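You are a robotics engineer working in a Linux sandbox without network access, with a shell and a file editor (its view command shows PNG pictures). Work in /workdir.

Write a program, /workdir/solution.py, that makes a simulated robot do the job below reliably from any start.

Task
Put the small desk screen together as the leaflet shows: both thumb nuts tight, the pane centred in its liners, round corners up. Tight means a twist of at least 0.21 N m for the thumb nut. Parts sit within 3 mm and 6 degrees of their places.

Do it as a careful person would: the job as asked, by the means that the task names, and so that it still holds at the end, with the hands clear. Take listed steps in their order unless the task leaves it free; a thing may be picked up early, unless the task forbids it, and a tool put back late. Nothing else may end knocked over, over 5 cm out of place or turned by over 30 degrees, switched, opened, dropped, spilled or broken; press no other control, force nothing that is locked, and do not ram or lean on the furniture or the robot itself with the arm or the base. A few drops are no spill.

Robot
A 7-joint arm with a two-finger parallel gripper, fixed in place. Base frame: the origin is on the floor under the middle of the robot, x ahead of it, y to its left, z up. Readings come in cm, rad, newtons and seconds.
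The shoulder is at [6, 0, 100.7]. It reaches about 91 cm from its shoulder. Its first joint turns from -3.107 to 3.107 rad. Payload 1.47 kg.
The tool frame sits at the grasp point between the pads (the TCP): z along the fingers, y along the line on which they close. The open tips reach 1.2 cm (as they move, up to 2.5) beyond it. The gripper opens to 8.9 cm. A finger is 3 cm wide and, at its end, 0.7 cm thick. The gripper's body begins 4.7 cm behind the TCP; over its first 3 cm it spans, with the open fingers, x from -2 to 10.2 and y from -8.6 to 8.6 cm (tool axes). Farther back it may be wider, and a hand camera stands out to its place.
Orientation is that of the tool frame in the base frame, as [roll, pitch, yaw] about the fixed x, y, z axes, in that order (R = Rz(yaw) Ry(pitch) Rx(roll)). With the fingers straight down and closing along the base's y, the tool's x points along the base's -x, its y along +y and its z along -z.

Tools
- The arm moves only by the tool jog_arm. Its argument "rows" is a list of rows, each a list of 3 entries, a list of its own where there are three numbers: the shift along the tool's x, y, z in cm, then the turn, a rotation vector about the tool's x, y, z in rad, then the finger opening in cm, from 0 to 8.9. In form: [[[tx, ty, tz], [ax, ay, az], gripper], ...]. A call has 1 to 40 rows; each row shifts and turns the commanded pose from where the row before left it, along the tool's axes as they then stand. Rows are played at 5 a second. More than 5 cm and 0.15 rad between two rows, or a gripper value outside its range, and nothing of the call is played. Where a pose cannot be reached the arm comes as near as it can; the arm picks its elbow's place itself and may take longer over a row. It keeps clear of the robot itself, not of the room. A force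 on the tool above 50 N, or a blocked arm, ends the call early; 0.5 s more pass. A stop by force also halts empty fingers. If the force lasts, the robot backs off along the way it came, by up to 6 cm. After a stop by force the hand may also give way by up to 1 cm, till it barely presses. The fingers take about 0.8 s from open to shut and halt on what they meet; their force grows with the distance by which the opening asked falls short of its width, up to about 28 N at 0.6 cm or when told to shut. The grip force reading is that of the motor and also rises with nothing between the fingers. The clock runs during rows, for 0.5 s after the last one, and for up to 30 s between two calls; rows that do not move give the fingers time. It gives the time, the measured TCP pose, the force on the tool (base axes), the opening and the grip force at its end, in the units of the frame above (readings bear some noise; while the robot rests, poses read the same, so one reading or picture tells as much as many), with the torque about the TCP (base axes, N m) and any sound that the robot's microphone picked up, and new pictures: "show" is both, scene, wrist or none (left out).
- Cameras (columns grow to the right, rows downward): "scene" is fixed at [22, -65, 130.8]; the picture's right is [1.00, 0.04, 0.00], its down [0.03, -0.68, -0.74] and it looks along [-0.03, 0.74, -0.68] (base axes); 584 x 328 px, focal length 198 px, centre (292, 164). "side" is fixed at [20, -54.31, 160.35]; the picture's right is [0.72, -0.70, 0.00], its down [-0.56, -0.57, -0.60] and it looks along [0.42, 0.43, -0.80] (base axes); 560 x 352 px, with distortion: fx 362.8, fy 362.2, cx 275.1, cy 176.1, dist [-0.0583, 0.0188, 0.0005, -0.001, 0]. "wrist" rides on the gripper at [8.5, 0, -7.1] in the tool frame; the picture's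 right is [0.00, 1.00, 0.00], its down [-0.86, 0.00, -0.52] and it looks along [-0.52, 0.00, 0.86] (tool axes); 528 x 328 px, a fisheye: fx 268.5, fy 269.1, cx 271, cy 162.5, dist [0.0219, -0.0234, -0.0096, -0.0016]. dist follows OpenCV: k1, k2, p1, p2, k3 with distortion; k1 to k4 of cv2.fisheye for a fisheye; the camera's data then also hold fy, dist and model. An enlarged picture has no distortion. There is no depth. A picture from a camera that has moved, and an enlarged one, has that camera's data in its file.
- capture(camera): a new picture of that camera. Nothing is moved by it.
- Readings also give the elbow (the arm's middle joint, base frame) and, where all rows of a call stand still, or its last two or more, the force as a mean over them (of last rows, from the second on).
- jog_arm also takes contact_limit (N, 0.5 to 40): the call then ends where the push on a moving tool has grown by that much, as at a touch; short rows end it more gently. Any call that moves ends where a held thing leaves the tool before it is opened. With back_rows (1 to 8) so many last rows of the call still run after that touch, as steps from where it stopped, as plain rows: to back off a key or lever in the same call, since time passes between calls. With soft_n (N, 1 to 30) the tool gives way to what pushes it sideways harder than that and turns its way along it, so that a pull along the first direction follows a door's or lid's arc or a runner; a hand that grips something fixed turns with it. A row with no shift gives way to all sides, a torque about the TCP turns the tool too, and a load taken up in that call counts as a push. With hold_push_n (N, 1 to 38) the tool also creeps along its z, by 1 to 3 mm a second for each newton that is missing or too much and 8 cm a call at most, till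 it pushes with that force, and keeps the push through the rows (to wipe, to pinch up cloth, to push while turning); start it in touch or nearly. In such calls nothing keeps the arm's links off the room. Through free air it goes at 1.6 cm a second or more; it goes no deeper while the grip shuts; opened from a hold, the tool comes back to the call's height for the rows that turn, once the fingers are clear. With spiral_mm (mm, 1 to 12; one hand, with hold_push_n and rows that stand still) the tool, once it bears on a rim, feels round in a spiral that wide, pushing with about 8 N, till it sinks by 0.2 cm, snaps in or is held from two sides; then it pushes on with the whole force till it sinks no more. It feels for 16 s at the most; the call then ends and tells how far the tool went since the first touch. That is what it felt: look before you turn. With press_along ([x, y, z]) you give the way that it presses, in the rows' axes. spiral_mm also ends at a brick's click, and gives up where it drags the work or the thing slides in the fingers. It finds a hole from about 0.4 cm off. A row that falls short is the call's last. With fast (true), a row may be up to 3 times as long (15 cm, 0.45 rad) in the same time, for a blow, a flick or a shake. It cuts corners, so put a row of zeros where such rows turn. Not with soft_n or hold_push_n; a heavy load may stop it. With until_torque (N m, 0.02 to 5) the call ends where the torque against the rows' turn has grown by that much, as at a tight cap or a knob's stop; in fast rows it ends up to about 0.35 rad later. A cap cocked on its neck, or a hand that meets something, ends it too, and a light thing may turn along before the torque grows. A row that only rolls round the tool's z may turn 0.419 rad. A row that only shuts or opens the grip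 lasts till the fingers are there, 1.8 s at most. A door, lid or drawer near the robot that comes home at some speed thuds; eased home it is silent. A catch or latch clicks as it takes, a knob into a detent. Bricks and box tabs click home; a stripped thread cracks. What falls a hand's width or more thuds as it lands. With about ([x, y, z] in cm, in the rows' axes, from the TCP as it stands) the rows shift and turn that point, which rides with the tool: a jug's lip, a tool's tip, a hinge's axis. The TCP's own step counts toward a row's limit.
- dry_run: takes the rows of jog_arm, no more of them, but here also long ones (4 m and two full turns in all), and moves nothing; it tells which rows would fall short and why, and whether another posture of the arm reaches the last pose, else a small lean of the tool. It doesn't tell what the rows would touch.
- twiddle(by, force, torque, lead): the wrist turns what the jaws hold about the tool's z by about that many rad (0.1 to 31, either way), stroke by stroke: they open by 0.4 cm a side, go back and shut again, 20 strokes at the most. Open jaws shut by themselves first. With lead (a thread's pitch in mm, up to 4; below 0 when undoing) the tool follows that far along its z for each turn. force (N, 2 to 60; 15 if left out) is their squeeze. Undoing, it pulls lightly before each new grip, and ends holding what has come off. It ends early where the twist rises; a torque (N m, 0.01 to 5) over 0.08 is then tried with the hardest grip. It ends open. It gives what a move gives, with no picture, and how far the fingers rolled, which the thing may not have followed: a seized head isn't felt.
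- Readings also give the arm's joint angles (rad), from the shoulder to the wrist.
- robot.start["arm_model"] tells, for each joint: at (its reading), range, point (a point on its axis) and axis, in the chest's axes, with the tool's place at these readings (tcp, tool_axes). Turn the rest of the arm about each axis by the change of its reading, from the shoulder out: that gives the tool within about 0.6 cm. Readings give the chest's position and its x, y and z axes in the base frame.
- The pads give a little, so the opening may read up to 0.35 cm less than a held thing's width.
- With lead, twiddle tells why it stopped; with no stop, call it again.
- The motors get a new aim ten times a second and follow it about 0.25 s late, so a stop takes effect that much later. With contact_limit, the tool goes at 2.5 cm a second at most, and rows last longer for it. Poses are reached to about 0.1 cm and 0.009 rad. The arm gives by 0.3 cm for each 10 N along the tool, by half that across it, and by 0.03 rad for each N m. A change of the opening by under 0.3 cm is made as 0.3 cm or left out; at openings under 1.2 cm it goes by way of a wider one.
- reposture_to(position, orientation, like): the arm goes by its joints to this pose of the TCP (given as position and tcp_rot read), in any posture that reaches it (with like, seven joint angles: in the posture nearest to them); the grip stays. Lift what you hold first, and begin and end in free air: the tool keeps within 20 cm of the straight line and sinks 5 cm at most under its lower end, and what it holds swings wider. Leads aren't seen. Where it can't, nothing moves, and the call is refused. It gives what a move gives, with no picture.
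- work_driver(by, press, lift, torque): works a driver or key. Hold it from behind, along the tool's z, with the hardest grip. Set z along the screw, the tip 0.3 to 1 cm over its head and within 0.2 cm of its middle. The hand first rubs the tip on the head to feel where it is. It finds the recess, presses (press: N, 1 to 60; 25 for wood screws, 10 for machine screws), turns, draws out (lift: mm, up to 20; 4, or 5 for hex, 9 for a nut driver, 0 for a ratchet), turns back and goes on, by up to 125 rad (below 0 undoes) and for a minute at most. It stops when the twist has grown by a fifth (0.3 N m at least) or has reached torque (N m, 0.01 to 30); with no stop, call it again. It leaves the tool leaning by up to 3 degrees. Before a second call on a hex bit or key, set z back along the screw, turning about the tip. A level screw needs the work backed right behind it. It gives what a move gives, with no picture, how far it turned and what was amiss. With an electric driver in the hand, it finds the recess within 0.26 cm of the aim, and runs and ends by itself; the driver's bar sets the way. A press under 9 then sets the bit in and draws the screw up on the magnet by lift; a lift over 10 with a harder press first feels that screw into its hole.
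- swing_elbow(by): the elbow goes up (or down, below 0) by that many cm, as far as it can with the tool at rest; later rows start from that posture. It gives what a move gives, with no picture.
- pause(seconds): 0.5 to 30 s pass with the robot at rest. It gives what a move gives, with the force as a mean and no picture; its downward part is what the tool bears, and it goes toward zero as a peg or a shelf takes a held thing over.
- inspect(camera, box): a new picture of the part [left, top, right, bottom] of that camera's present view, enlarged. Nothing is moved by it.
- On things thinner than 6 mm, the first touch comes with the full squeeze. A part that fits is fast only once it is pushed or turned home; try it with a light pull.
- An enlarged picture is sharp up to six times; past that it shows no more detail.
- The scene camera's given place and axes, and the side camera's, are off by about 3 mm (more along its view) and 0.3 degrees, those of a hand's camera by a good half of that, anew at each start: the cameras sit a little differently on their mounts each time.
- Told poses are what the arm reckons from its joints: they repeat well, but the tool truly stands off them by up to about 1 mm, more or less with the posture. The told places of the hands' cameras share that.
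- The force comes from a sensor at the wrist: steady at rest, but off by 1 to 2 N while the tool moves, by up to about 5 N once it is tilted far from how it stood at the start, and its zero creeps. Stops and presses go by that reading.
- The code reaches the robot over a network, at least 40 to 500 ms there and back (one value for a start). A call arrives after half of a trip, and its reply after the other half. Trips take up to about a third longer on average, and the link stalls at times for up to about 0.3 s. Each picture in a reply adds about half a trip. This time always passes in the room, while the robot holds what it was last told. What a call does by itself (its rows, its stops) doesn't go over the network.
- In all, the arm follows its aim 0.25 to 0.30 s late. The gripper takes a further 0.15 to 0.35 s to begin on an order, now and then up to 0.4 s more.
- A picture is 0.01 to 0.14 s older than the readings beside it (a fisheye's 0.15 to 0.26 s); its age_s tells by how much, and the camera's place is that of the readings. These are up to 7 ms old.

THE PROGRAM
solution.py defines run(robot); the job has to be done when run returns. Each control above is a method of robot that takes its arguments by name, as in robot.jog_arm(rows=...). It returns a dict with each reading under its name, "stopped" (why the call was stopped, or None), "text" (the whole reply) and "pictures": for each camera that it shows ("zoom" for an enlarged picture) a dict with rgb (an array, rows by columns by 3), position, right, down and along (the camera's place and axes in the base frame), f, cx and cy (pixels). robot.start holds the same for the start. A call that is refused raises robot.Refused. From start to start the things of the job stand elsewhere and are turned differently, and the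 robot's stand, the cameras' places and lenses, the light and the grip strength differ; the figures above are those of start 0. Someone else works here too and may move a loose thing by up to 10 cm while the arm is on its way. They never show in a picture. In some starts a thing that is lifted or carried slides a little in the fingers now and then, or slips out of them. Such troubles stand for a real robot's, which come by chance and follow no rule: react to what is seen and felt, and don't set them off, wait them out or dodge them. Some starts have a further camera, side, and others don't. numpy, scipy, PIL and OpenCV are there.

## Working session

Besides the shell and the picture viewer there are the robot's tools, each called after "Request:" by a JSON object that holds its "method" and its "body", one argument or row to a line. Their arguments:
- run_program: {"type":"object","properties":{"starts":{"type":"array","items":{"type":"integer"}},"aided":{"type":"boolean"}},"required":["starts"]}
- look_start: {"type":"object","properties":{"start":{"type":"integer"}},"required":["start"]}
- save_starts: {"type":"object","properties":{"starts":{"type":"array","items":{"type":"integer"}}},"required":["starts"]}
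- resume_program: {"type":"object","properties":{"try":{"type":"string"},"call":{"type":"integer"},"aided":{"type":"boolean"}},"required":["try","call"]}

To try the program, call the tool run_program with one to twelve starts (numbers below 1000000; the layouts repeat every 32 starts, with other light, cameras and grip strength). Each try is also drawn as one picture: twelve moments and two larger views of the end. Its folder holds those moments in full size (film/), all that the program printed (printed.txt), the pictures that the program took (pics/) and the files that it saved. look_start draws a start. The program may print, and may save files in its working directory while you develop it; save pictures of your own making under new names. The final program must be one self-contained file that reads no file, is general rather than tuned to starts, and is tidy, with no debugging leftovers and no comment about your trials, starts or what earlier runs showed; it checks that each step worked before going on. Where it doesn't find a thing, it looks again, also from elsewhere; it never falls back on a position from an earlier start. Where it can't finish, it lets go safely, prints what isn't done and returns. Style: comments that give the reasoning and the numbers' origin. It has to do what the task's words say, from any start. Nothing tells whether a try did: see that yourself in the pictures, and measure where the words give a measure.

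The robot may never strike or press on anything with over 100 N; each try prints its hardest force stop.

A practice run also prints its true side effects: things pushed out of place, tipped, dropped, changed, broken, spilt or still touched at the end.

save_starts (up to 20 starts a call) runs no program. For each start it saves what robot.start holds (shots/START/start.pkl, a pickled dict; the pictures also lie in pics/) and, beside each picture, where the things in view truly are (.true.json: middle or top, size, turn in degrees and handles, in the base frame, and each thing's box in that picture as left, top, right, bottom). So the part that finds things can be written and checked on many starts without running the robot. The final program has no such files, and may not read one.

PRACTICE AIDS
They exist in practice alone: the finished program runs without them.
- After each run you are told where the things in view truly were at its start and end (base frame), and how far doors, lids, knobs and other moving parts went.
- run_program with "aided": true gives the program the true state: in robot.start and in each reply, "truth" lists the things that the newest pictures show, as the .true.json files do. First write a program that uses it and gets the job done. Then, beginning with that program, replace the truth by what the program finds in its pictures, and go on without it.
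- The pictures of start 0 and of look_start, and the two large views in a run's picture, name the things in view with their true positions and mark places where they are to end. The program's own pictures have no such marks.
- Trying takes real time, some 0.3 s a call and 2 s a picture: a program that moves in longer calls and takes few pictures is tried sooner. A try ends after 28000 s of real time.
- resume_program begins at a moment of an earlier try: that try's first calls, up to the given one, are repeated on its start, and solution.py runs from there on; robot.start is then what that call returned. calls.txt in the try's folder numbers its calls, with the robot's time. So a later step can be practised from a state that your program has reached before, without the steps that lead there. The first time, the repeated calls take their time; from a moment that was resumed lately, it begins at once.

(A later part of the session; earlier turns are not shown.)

```bash
cd /workdir && wc -l src/*.py && cat src/a_geom.py src/b_vision.py
```

```text
  302 src/a_geom.py
  274 src/b_vision.py
  205 src/c_arm.py
  314 src/d_scene.py
  689 src/e_job.py
 1784 total
"""Puts the desk screen together in the leaflet's order: clamps, thumb nuts, liners, pane.

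Things are found with the hand's camera alone, by fitting the edges of their shapes to its pictures.
That camera sits up to 4 mm off its told place, more than the fits allow, so it is first set right by
its view of the fingers. A held part and the place where it goes are both measured with the hand turned
the same way, and what is left of the error cancels. Each part is lowered by feel, let go and looked
at, and put right if need be. Lengths are in cm.
"""
import contextlib
import functools
import itertools

import cv2
import numpy as np
from scipy.spatial import ConvexHull
from scipy.spatial.transform import Rotation


class Trouble(Exception):
    """A step did not work; the message says what was seen or felt."""


class Lost(Trouble):
    """A thing was looked for all over the desk, in vain."""


# ------------------------------------------------------------------ poses (4 x 4, cm)

UP, DOWN, LEVEL = np.array([0, 0, 1.0]), np.array([0, 0, -1.0]), np.eye(3)[:2]
QUARTER, FULL = np.pi / 2, 2 * np.pi


def pose(shift=(0, 0, 0), turn=(0, 0, 0)):
    """The pose with this origin, turned by this rotation vector."""
    T = np.eye(4)
    T[:3, :3] = Rotation.from_rotvec(turn).as_matrix()
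    T[:3, 3] = shift
    return T


def flat(x, y, z, yaw):
    return pose((x, y, z), (0, 0, yaw))


def raised(T, height):
    return pose((0, 0, height)) @ T


def swung(T, point, turn):
    """T turned about a point by a rotation vector, both of the base frame."""
    return pose(point, turn) @ pose(-np.asarray(point)) @ T


def inv(T):
    return np.linalg.inv(T)


def carry(T, points):
    return np.asarray(points, float) @ T[:3, :3].T + T[:3, 3]


def rotvec(R):
    return Rotation.from_matrix(R[:3, :3]).as_rotvec()


def heading(R):
    """The part of a rotation that is about the vertical."""
    return np.arctan2(R[1, 0] - R[0, 1], R[0, 0] + R[1, 1])


def lean(T):
    """Angle between a pose's z axis and the vertical."""
    return np.arccos(np.clip(T[2, 2], -1, 1))


def wrap(angle):
    return (angle + np.pi) % (2 * np.pi) - np.pi


def norm(v, axis=None):
    return np.linalg.norm(v, axis=axis)


# ------------------------------------------------------------------ shapes

def box(x0, x1, y0, y1, z0, z1):
    return np.array([[x, y, z] for x in (x0, x1) for y in (y0, y1) for z in (z0, z1)], float)


def prism(half_width, profile):
    """A (y, z) profile drawn out along x."""
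    return np.array([[x, y, z] for x in (-half_width, half_width) for y, z in profile], float)


def circle(radius, z, centre=(0, 0), n=24):
    a = np.arange(n) * 2 * np.pi / n
    return np.c_[centre[0] + radius * np.cos(a), centre[1] + radius * np.sin(a), np.full(n, z)]


class Shape:
    """A rigid thing as a union of convex solids, with sample points along its edges.

    `rims` are (points, normal) pairs: the mouths of holes, which show as edges on a face.
    """

    def __init__(self, name, solids, rims=(), spacing=0.15):
        self.name = name
        self.solids = [np.asarray(s, float) for s in solids]
        self.corners = np.vstack(self.solids)
        self.middle = (self.corners.min(0) + self.corners.max(0)) / 2
        self.radius = norm(self.corners - self.middle, 1).max()
        self.planes, edges = [], []
        for solid in self.solids:
            hull = ConvexHull(solid)
            self.planes.append(np.unique(hull.equations.round(5), axis=0))
            for f, (corners, neighbours) in enumerate(zip(hull.simplices, hull.neighbors)):
                for k, g in enumerate(neighbours):
                    n1, n2 = hull.equations[f, :3], hull.equations[g, :3]
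                    if g > f and n1 @ n2 < 0.9995:
                        edges.append((*solid[np.delete(corners, k)], n1, n2, n1 @ n2 < 0.8))
        for points, normal in rims:
            edges += [(a, b, normal, normal, True) for a, b in zip(points, np.roll(points, 1, 0))]
        rows = []
        for a, b, n1, n2, sharp in edges:
            count = max(1, round(norm(b - a) / spacing))
            rows += [np.r_[a + (b - a) * (k + 0.5) / count, (b - a) / norm(b - a), n1, n2, sharp]
                     for k in range(count)]
        rows = np.array(rows)
        rows = rows[~self._seam(rows)]
        self.points, self.tangents = rows[:, 0:3], rows[:, 3:6]
        self.sides, self.sharp = (rows[:, 6:9], rows[:, 9:12]), rows[:, 12] > 0

    def _seam(self, rows):
        """Where two solids meet flush the union has no edge: half a ring round it is inside."""
        n1, n2 = rows[:, 6:9], rows[:, 9:12]
        across = np.cross(rows[:, 3:6], n1)
        angles = (np.arange(24) + 0.5) * np.pi / 12
        inside = np.mean([self.distance(rows[:, :3] + 0.02 * (np.cos(a) * n1 + np.sin(a) * across)) < 0
                          for a in angles], 0)
        bent = (n1 * n2).sum(1) < 0.8
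        return (inside > 0.95) | (bent & (abs(inside - 0.5) < 0.03))

    def distance(self, points):
        """How far points lie outside the shape at least; below 0 inside it."""
        return np.min([(points @ p[:, :3].T + p[:, 3]).max(1) for p in self.planes], 0)

    def frame(self, T, margin):
        """The corners of a box round the shape at pose T, `margin` wider on each side."""
        low, high = self.corners.min(0) - (margin, margin, 0), self.corners.max(0) + margin
        return carry(T, box(*np.c_[low, high].ravel()))

    def lying(self, turn):
        """The pose in which the shape, turned so, lies on the plane z = 0, its middle over the origin."""
        T = pose(turn=turn)
        return pose(-np.r_[carry(T, self.middle)[:2], carry(T, self.corners)[:, 2].min()]) @ T

    def hides(self, points, eye, margin):
        """Which sight lines from `points` to `eye` pass through the shape, grown by `margin`."""
        hidden = np.zeros(len(points), bool)
        for p in self.planes:
            rate = (eye - points) @ p[:, :3].T
            cut = -(points @ p[:, :3].T + p[:, 3] - margin) / np.where(abs(rate) < 1e-9, 1e-9, rate)
            enter = np.where(rate <= -1e-9, cut, 0).max(1).clip(0)
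            leave = np.where(rate > -1e-9, cut, 1).min(1).clip(max=1)
            hidden |= enter < leave
        return hidden

    def outline(self, eye):
        """Indices of the edge samples that show from `eye` (given in the shape's frame)."""
        front1, front2 = (((eye - self.points) * n).sum(1) > 0 for n in self.sides)
        chosen = np.flatnonzero((front1 != front2) | (front1 & self.sharp))
        return chosen[~self.hides(self.points[chosen], eye, -0.02)]


class Lines:
    """Straight edges that always show, given by their ends; they are fitted like a shape's."""

    def __init__(self, ends):
        ends = np.array(ends, float)
        self.points = np.vstack([np.linspace(a, b, 12) for a, b in ends])
        self.tangents = np.repeat([(b - a) / norm(b - a) for a, b in ends], 12, 0)
        self.middle = self.points.mean(0)

    def outline(self, _):
        return np.arange(len(self.points))


# The sizes below were measured on the parts, by fitting these shapes to enlarged pictures
# from all round; the outer sizes agree with the listed ones. z = 0 is the underside.

# Clamp: origin in the hole, y from the hole to the slot, x along the slot.
FLANGE, SLOT_Y, SLOT_FLOOR, CLAMP_TOP = 0.8, 5.8, 2.8, 6.4
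CLAMP = Shape(
    "clamp",
    [box(-1.69, 1.69, -1.39, 8.0, 0, 0.78), box(-1.64, 1.64, 5.07, 6.53, 0.78, 2.77)]
    + [[[sx * w, SLOT_Y + sy * y, z] for sx in (-1, 1)
        for w, y, z in ((1.64, 0.73, 0.78), (1.64, 2.18, 0.78), (1.385, 0.73, 6.38), (1.385, 1.275, 6.38))]
       for sy in (-1, 1)]
    + [box(sx * 1.17, sx * 1.39, SLOT_Y + sy * 0.47, SLOT_Y + sy * 0.73, 2.77, 5.79)
       for sx in (-1, 1) for sy in (-1, 1)],
    rims=[(circle(0.485, 0.78, n=40), UP), (circle(0.485, 0, n=40), DOWN)])

# Thumb nut: a knurled disc on a collar.
NUT_TOP = 1.6
NUT = Shape(
    "thumb nut",
    [np.vstack([circle(1.41, 0.5, n=40), circle(1.41, 1.5, n=40), circle(1.31, NUT_TOP, n=40)]),
     np.vstack([circle(0.9, 0), circle(0.9, 0.5)])],
    rims=[(circle(0.43, NUT_TOP, n=40), UP), (circle(1.31, NUT_TOP, n=40), UP),
          (circle(0.43, 0, n=40), DOWN)], spacing=0.25)

# Liner: a U along x with a thick, flared lip on each wall.
LINER_TOP, LINER_FLOOR = 4.52, 0.36
LINER = Shape(
    "liner",
    [prism(1.1, [(s * y, z) for s in (-1, 1) for y, z in ((0.51, 0), (0.675, 0.165), (0.675, LINER_FLOOR))])]
    + [box(-1.1, 1.1, s * 0.333, s * 0.675, LINER_FLOOR, 3.69) for s in (-1, 1)]
    + [prism(1.1, [(s * 0.333, 3.69), (s * 0.95, 3.69), (s * 0.95, LINER_TOP), (s * 0.55, LINER_TOP),
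                   (s * 0.333, 4.15)]) for s in (-1, 1)], spacing=0.12)

# The fingers squash it by 4 % of its length.
PINCHED_LINER = Shape("liner", [solid * (0.96, 1, 1) for solid in LINER.solids], spacing=0.12)

# Foot plate: x along it, the studs at -y, two guide ribs behind each stud.
PLATE_TOP, STUD_X, STUD_Y = 0.6, 10.0, -3.39
SEATS = [flat(s * STUD_X, STUD_Y, PLATE_TOP, 0) for s in (-1, 1)]
STUD_TOP = 2.2
PIN = np.vstack([circle(0.4, 0), circle(0.4, 2.03), circle(0.3, STUD_TOP)])
PLATE = Shape(
    "foot plate",
    [box(-16.96, 16.96, -5.87, 5.87, 0, PLATE_TOP)] + [carry(seat, PIN) for seat in SEATS]
    + [carry(seat, box(s * 1.84, s * 2.17, 3.64, 7.86, 0, 0.27)) for seat in SEATS for s in (-1, 1)],
    spacing=0.3)

# The part of a stud that stands out of a clamp, in the clamp's frame.
STUD = Shape("stud", [np.maximum(PIN, (-1, -1, FLANGE))], spacing=0.08)

# Pane: x along it, origin in the middle of its lower edge, the round corners on top.
PANE_HALF, PANE_TOP, PANE_ROUND = 15.0, 17.0, 3.0
PANE_SIDE = [(PANE_HALF, 0)] + [(PANE_HALF - PANE_ROUND * (1 - np.cos(a)), PANE_TOP - PANE_ROUND * (1 - np.sin(a)))
                                for a in np.linspace(0, np.pi / 2, 9)]
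PANE = Shape("pane", [[[s * x, y, z] for s in (-1, 1) for y in (-0.3, 0.3) for x, z in PANE_SIDE]], spacing=0.4)

# Tray: only its outline is fitted. The rim, which is in the fingers' way, stands on the tray's floor.
TRAY_FLOOR = 0.4
TRAY = Shape("tray", [box(-12, 12, -11, 11, 0, 1.1)], spacing=0.5)
RIM = Shape("rim", [side for s in (-1, 1) for side in (box(s * 11.6, s * 12, -11, 11, 0, 0.7),
                                                       box(-12, 12, s * 10.6, s * 11, 0, 0.7))], spacing=0.3)

# The ways in which the small parts can lie, upright first: on the broad faces of their hulls. With
# each goes the turn about the vertical after which it looks the same again.
RESTS = {shape: [(shape.lying(turn), period) for turn, period in ways] for shape, ways in {
    CLAMP: [((0, 0, 0), FULL), ((0, 1.62, 0), FULL), ((0, -1.62, 0), FULL), ((-1.73, 0, 0), FULL),
            ((2.38, 0, 0), FULL)],
    NUT: [((0, 0, 0), 0), ((QUARTER, 0, 0), FULL), ((np.pi, 0, 0), 0)],
    LINER: [((0, 0, 0), np.pi), ((1.49, 0, 0), FULL), ((0, QUARTER, 0), FULL), ((np.pi, 0, 0), np.pi)],
}.items()}


def joined(name, parts):
    """(shape, pose) pairs as one shape."""
    return Shape(name, [carry(T, solid) for shape, T in parts for solid in shape.solids], spacing=0.25)


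def fingertip(width):
    """How far the tips reach beyond the TCP: they swing on 5.5 cm links, from 1.2 to 2.5 cm."""
    return np.sqrt(5.5 ** 2 - (width / 2 - 0.9) ** 2) - 3.0


@functools.lru_cache
def fingers(width):
    """The two fingers with their knuckles, in the tool frame."""
    tip, inner = fingertip(width), width / 2
    sections = [(0.75, 1.55, tip), (1.4, 1.6, tip - 3.5), (2.1, 1.9, tip - 4.6), (4.5, 1.9, tip - 7.5)]
    return Shape("fingers", [[[sx * half, side * (inner + y), z] for thick, half, z in pair
                              for sx in (-1, 1) for y in (0, thick)]
                             for pair in zip(sections, sections[1:]) for side in (-1, 1)], spacing=1.0)


def finger_outline(width):
    """What the hand's camera sees of the wide open fingers against the desk: on each, the pad's
    end and far side, and the end and the two-stepped back of the plate that carries it."""
    return Lines([[(x, side * (width / 2 + y), z) for x, y, z in line] for side in (-1, 1) for line in (
        ((-1.2, 0, 1.04), (1.2, 0, 1.04)), ((-1.39, 0, -2.2), (-1.39, 0, 0.8)),
        ((1.5, 0.25, 1.06), (1.5, 0.6, 1.06)), ((1.5, 0.76, -0.1), (1.5, 0.76, 1)),
        ((1.5, 0.85, -2.2), (1.5, 0.85, -0.7)))])


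# The gripper's body with the camera on its +x side, and the forearm's end behind it.
BODY = Shape("hand", [box(-2, 2, -8.6, 8.6, -7.7, -4.7), box(-4.5, 4.5, -6, 6, -25, -7.7),
                      box(0, 10.5, -4.5, 4.5, -12, -4.7)], spacing=1.0)


def lowest(shape, T):
    return carry(T, shape.corners)[:, 2].min()


def grasp(tips, side, width, tilt=0.0):
    """The tool's pose in a part's frame: fingers down with their tips at `tips`, the camera toward
    the bearing `side`. A `tilt` above 0 leans the hand over to the camera's side."""
    return (pose(tips, UP * side) @ pose(turn=(np.pi, 0, 0)) @ pose(turn=(0, -tilt, 0))
            @ pose((0, 0, -fingertip(width))))


# ------------------------------------------------------------------ pictures

class Picture:
    """A picture with its camera's pose. `blockers` are (shape, pose) pairs that may hide things in it."""

    def __init__(self, data, camera, blockers=()):
        self.data, self.blockers = data, list(blockers)
        self.pose, self.eye = camera, camera[:3, 3]
        self.rgb = np.asarray(data["rgb"])
        self.size = np.array(self.rgb.shape[1::-1])
        self.focal = np.array([data["f"], data.get("fy", data["f"])])
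        self.centre = np.array([data["cx"], data["cy"]])
        # A gamma of 0.6 lifts the edges of the black liners to the level of the others.
        self.tone = 255 * (self.rgb.astype(np.float32) / 255) ** np.float32(0.6)
        self.smooth = cv2.GaussianBlur(self.tone, (0, 0), 1.0)
        steps = norm(self.smooth[1:-1:3, 2::3][:, :-1] - self.smooth[1:-1:3, :-2:3][:, :-1], 2) / 2
        self.grain = max(0.4, float(np.median(steps)))
        self.mask = np.ones(self.rgb.shape[:2], np.uint8)
        self.fields = {}

    def cover(self, shape, T):
        """Blanks out a thing in the foreground, whose strong edges belong to no part."""
        self.blockers.append((shape, T))
        for solid in shape.solids:
            hull = cv2.convexHull(self.project(carry(T, solid)).clip(-1e4, 1e4).astype(np.int32))
            cv2.fillConvexPoly(self.mask, hull, 0)
            cv2.polylines(self.mask, [hull], True, 0, 5)

    def ignore(self, shape, T):
        """Blanks out the edges of a thing that is known, so that they draw no search to them."""
        for pixel in self.edges(shape, T)[1]:
            cv2.circle(self.mask, tuple(pixel.astype(int).tolist()), 4, 0, -1)

    def project(self, points, camera=None):
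        camera = self.pose if camera is None else camera
        local = (np.asarray(points, float) - camera[:3, 3]) @ camera[:3, :3]
        xy, z = local[..., :2], local[..., 2:]
        model, k = self.data.get("model"), self.data.get("dist")
        if model == "fisheye":
            r = norm(xy, -1)[..., None].clip(1e-9)
            a = np.arctan2(r, z)
            xy = xy / r * a * (1 + k[0] * a ** 2 + k[1] * a ** 4 + k[2] * a ** 6 + k[3] * a ** 8)
        else:
            xy = xy / z.clip(1e-3)
            if k is not None:
                r2 = (xy ** 2).sum(-1)[..., None].clip(max=2)
                xy = xy * (1 + k[0] * r2 + k[1] * r2 ** 2 + k[4] * r2 ** 3)
        return xy * self.focal + self.centre

    def inside(self, pixels, border=3):
        return ((pixels > border) & (pixels < self.size - 1 - border)).all(-1)

    def scale(self, point):
        """Pixels per cm at a point."""
        return self.focal[0] / norm(point - self.eye)

    def sight_axes(self, T):
        """Two level axes and the sight line to a pose: along that, its picture only grows or shrinks."""
        return [*LEVEL, (T[:3, 3] - self.eye) / norm(T[:3, 3] - self.eye)]

    def clear(self, points):
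        """Which points lie in the picture and are not hidden by a blocker, grown by 0.2 cm."""
        free = self.inside(self.project(points))
        for shape, T in self.blockers:
            back = inv(T)
            free &= ~shape.hides(carry(back, points), carry(back, self.eye), 0.2)
        return free

    def edges(self, shape, T, cull=True):
        """The shape's edge samples that should show: points (own frame), pixels and normals,
        and what part of its whole outline they are. Without `cull` only the shape itself hides any."""
        whole = shape.outline(carry(inv(T), self.eye))
        chosen = whole[self.clear(carry(T, shape.points[whole]))] if cull else whole
        points = shape.points[chosen]
        pixels = self.project(carry(T, points))
        along = self.project(carry(T, points + 0.02 * shape.tangents[chosen])) - pixels
        length = norm(along, 1)
        # An edge that is seen nearly end-on has no direction in the picture.
        keep = length > 0.3 * 0.02 * self.scale(carry(T, shape.middle))
        normals = along[keep, ::-1] * (-1, 1) / length[keep, None]
        return points[keep], pixels[keep], normals, len(chosen) / max(1, len(whole))

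    def field(self, blur):
        """Edge strength (0 to 1) times the edge's doubled angle, as two channels.

        Doubling makes it blind to which side is brighter, which on metal changes with the light.
        """
        blur = max(0.7, round(blur * 2) / 2)
        if blur not in self.fields:
            inner = min(blur, 1.5)
            tone = cv2.GaussianBlur(self.tone, (0, 0), inner)
            gx, gy = cv2.Sobel(tone, -1, 1, 0) / 8, cv2.Sobel(tone, -1, 0, 1) / 8
            xx, yy, xy = (gx * gx).sum(2), (gy * gy).sum(2), (gx * gy).sum(2)
            total = xx + yy + (2 + 2 * self.grain) ** 2
            field = np.dstack([(xx - yy) / total, 2 * xy / total])
            self.fields[blur] = cv2.GaussianBlur(field * self.mask[..., None], (0, 0), blur)
        return self.fields[blur]

    def find_edges(self, pixels, normals, span):
        """Along each normal, the offset (px) of the best edge within `span`, and its contrast."""
        offsets = np.arange(-np.ceil(span) - 1, np.ceil(span) + 1.1, 0.5)
        line = pixels[:, None] + offsets[None, :, None] * normals[:, None]
        aside = (normals[:, ::-1] * (-1.5, 1.5))[:, None]
        profile = sum(lookup(self.smooth, line + k * aside) for k in (-1, 0, 1)) / 3
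        slope = norm(profile[:, 2:] - profile[:, :-2], 2)
        offsets = offsets[2:-2]
        peak = (slope[:, 1:-1] >= slope[:, :-2]) & (slope[:, 1:-1] > slope[:, 2:])
        merit = np.sqrt(slope[:, 1:-1]) * peak * np.exp(-(offsets / span) ** 2)
        best, row = merit.argmax(1), np.arange(len(pixels))
        before, at, after = (slope[row, best + k] for k in range(3))
        shift = 0.25 * (before - after) / np.minimum(before - 2 * at + after, -1e-6)
        return offsets[best] + shift.clip(-0.25, 0.25), at * peak[row, best]


def lookup(image, pixels, border=cv2.BORDER_REPLICATE):
    pixels = pixels.astype(np.float32)
    return cv2.remap(image, pixels[..., 0], pixels[..., 1], cv2.INTER_LINEAR, borderMode=border)


def nudged(T, pivot, step):
    """T shifted by step[:3] and turned by step[3:] about `pivot`, all in T's own frame."""
    return T @ pose(pivot + step[:3], step[3:]) @ pose(-pivot)


def scan(shape, starts, pictures, shifts, step, wide=False):
    """Edge agreement of each pose in `starts` under each of `shifts` (base frame).

    In a `wide` scan the shifts are so long that what is hidden at the start says nothing of the rest.
    """
    scores = np.zeros((len(starts), len(shifts)))
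    for row, T in zip(scores, starts):
        count = 0
        for picture in pictures:
            points, _, normals, part = picture.edges(shape, T, not wide)
            if len(points) < 10:
                continue
            some = np.linspace(0, len(points) - 1, min(80 if wide else 150, len(points))).astype(int)
            nx, ny = normals[some].T
            field = picture.field(0.45 * step * picture.scale(carry(T, shape.middle)))
            found = lookup(field, picture.project(carry(T, points[some])[None] + shifts[:, None]),
                           cv2.BORDER_CONSTANT)
            row += min(1, 1.5 * part) * (found[..., 0] @ (nx * nx - ny * ny) + found[..., 1] @ (2 * nx * ny))
            count += len(some)
        row /= count + 10
    return scores


def grid(axes, spans, step):
    """Shifts on a grid along the given axes, each out to its span."""
    ranges = [np.arange(-np.floor(s / step), np.floor(s / step) + 0.5) * step for s in spans]
    return np.stack(np.meshgrid(*ranges), -1).reshape(-1, len(spans)) @ np.asarray(axes, float)


class Fit:
    """A fitted pose; `share` of the `count` edge samples in view lie on edges of the pictures."""

    def __init__(self, T, share, count):
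        self.pose, self.share, self.count = T, share, count


def refine(shape, T, pictures, slack, span=0.2, prior=None, pivot=None):
    """Moves the pose until the shape's edges lie on those of the pictures.

    `slack` holds the six spreads (cm, rad; in the shape's frame, about `pivot`) by which the pose
    may differ from `prior`. The search narrows from `span` cm to two pixels.
    """
    pivot = shape.middle if pivot is None else np.asarray(pivot, float)
    prior = T if prior is None else prior
    stiffness = 1 / np.asarray(slack, float)
    hits = count = 0
    for narrowing in (1, 0.7, 0.5, 0.35, 0.25, 0.15, 0):
        slopes, gaps, weights, hits, count = [], [], [], 0, 0
        for picture in pictures:
            points, pixels, normals, _ = picture.edges(shape, T)
            if len(points) < 5:
                continue
            reach = max(2.0, narrowing * span * picture.scale(carry(T, pivot)))
            gap, contrast = picture.find_edges(pixels, normals, reach)
            trust = contrast ** 2 / (contrast ** 2 + (2 + 2 * picture.grain) ** 2)
            moved = [picture.project(carry(nudged(T, pivot, 1e-4 * e), points)) for e in np.eye(6)]
            slopes.append(np.stack([((m - pixels) * normals).sum(1) / 1e-4 for m in moved], 1) / reach)
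            gaps.append(gap / reach)
            weights.append(trust)
            hits += ((abs(gap) < 1.5) & (contrast > 1 + 2.5 * picture.grain)).sum()
            count += len(points)
        if count < 10:
            return Fit(T, 0.0, count)
        J, gap, trust = np.vstack(slopes), np.concatenate(gaps), np.concatenate(weights)
        off = inv(prior @ pose(pivot)) @ T @ pose(pivot)
        off = np.r_[off[:3, 3], rotvec(off)]
        step = np.zeros(6)
        for _ in range(4):
            # Neighbouring samples err alike, so all of them count as about 30 readings.
            w = trust / (1 + ((gap - J @ step) / 0.35) ** 2) * min(1, 30 / count) / 0.25 ** 2
            step = np.linalg.solve(J.T @ (J * w[:, None]) + np.diag(stiffness ** 2),
                                   J.T @ (w * gap) - stiffness ** 2 * off)
        T = nudged(T, pivot, step)
    return Fit(T, hits / count, count)


def locate(shape, starts, pictures, shifts, step, slack, tries=3, pivot=None):
    """The best fit that grows out of the best few cells of a scan."""
    scores = scan(shape, starts, pictures, shifts, step)
    fits = []
    for _ in range(tries):
        i, j = np.unravel_index(scores.argmax(), scores.shape)
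        if scores[i, j] < -1:
            break
        fits.append(refine(shape, pose(shifts[j]) @ starts[i], pictures, slack, 1.5 * step, pivot=pivot))
        scores[max(0, i - 1):i + 2, norm(shifts - shifts[j], 1) < 2.1 * step] = -2
    return max(fits, key=lambda fit: fit.share)


def in_view(shape, fit, pictures):
    """The fit, marked down if under two thirds of it show: a sliver matches any straight line."""
    fit.share *= min(1, 1.5 * max(picture.edges(shape, fit.pose)[3] for picture in pictures))
    return fit


def tilt_to_fit(shape, fit, pictures, step):
    """The fit of a part that may lean on something: it is tilted every way for as long as that gains."""
    axes = [axis / norm(axis) for axis in grid(np.eye(3), (1, 1, 1), 1) if axis.any()]
    for _ in range(5):
        middle = carry(fit.pose, shape.middle)
        starts = [fit.pose] + [swung(fit.pose, middle, angle * axis) for angle in (0.15, 0.32, 0.5) for axis in axes]
        new = in_view(shape, locate(shape, starts, pictures, grid(np.eye(3), [4.1 * step] * 3, step), step,
                                    (1, 1, 1, 0.3, 0.3, 0.3), 6), pictures)
        if new.share < fit.share + 0.01:
            break
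        fit = new
    # With so much freedom a chance fit scores about 0.1 more.
    return Fit(fit.pose, fit.share - 0.1, fit.count)


def turned(shape, T, angles):
    """T turned about the vertical through the shape's middle by each of the angles."""
    return [swung(T, carry(T, shape.middle), UP * a) for a in angles]


def search(shape, rests, pictures, centre, spans, step, turns, slack, tries=10):
    """Fits of a shape anywhere on a level rectangle, the best first, one for each place.

    `rests` are its ways to lie at the origin, and each may be turned by up to `turns` rad.
    Which edges show depends on the place, so the rectangle is scanned tile by tile.
    """
    angles = np.linspace(0, turns, int(turns * shape.radius / (1.3 * step)) + 1, endpoint=False)
    poses = [pose(turn=UP * a) @ rest for rest in rests for a in angles]
    half = int(min(10, 7 / step))
    shifts = grid(LEVEL, ((half + 0.1) * step,) * 2, step)
    counts = np.ceil(np.asarray(spans) / ((half + 0.5) * step))
    cells = []
    for tile in np.ndindex(*counts.astype(int)):
        origin = centre + (tile - (counts - 1) / 2) * (2 * half + 1) * step @ LEVEL
        scores = scan(shape, [pose(origin) @ T for T in poses], pictures, shifts, step, wide=True)
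        cells += [(scores[i, j], origin + shifts[j], poses[i]) for j, i in enumerate(scores.argmax(0))]
    cells.sort(key=lambda cell: -cell[0])
    places, fits = [], []
    for _, place, T in cells:
        if len(places) < tries and all(norm(place - other) > 2.1 * step for other in places):
            places.append(place)
            # The scan is too coarse to tell a thing's front from its back: try both.
            near = [a + b for a in (0, np.pi) if a < turns or not a
                    for b in np.array([-0.6, 0, 0.6] if turns else [0]) * step / shape.radius]
            fit = locate(shape, turned(shape, pose(place) @ T, near), pictures,
                         grid(LEVEL, (step, step), step / 2), step / 2, slack, 2)
            fits.append(in_view(shape, fit, pictures))
    kept = []
    for fit in sorted(fits, key=lambda fit: -fit.share):
        if all(norm(carry(fit.pose, shape.middle) - carry(other.pose, shape.middle)) > 0.6 * shape.radius
               for other in kept):
            kept.append(fit)
    return kept
```

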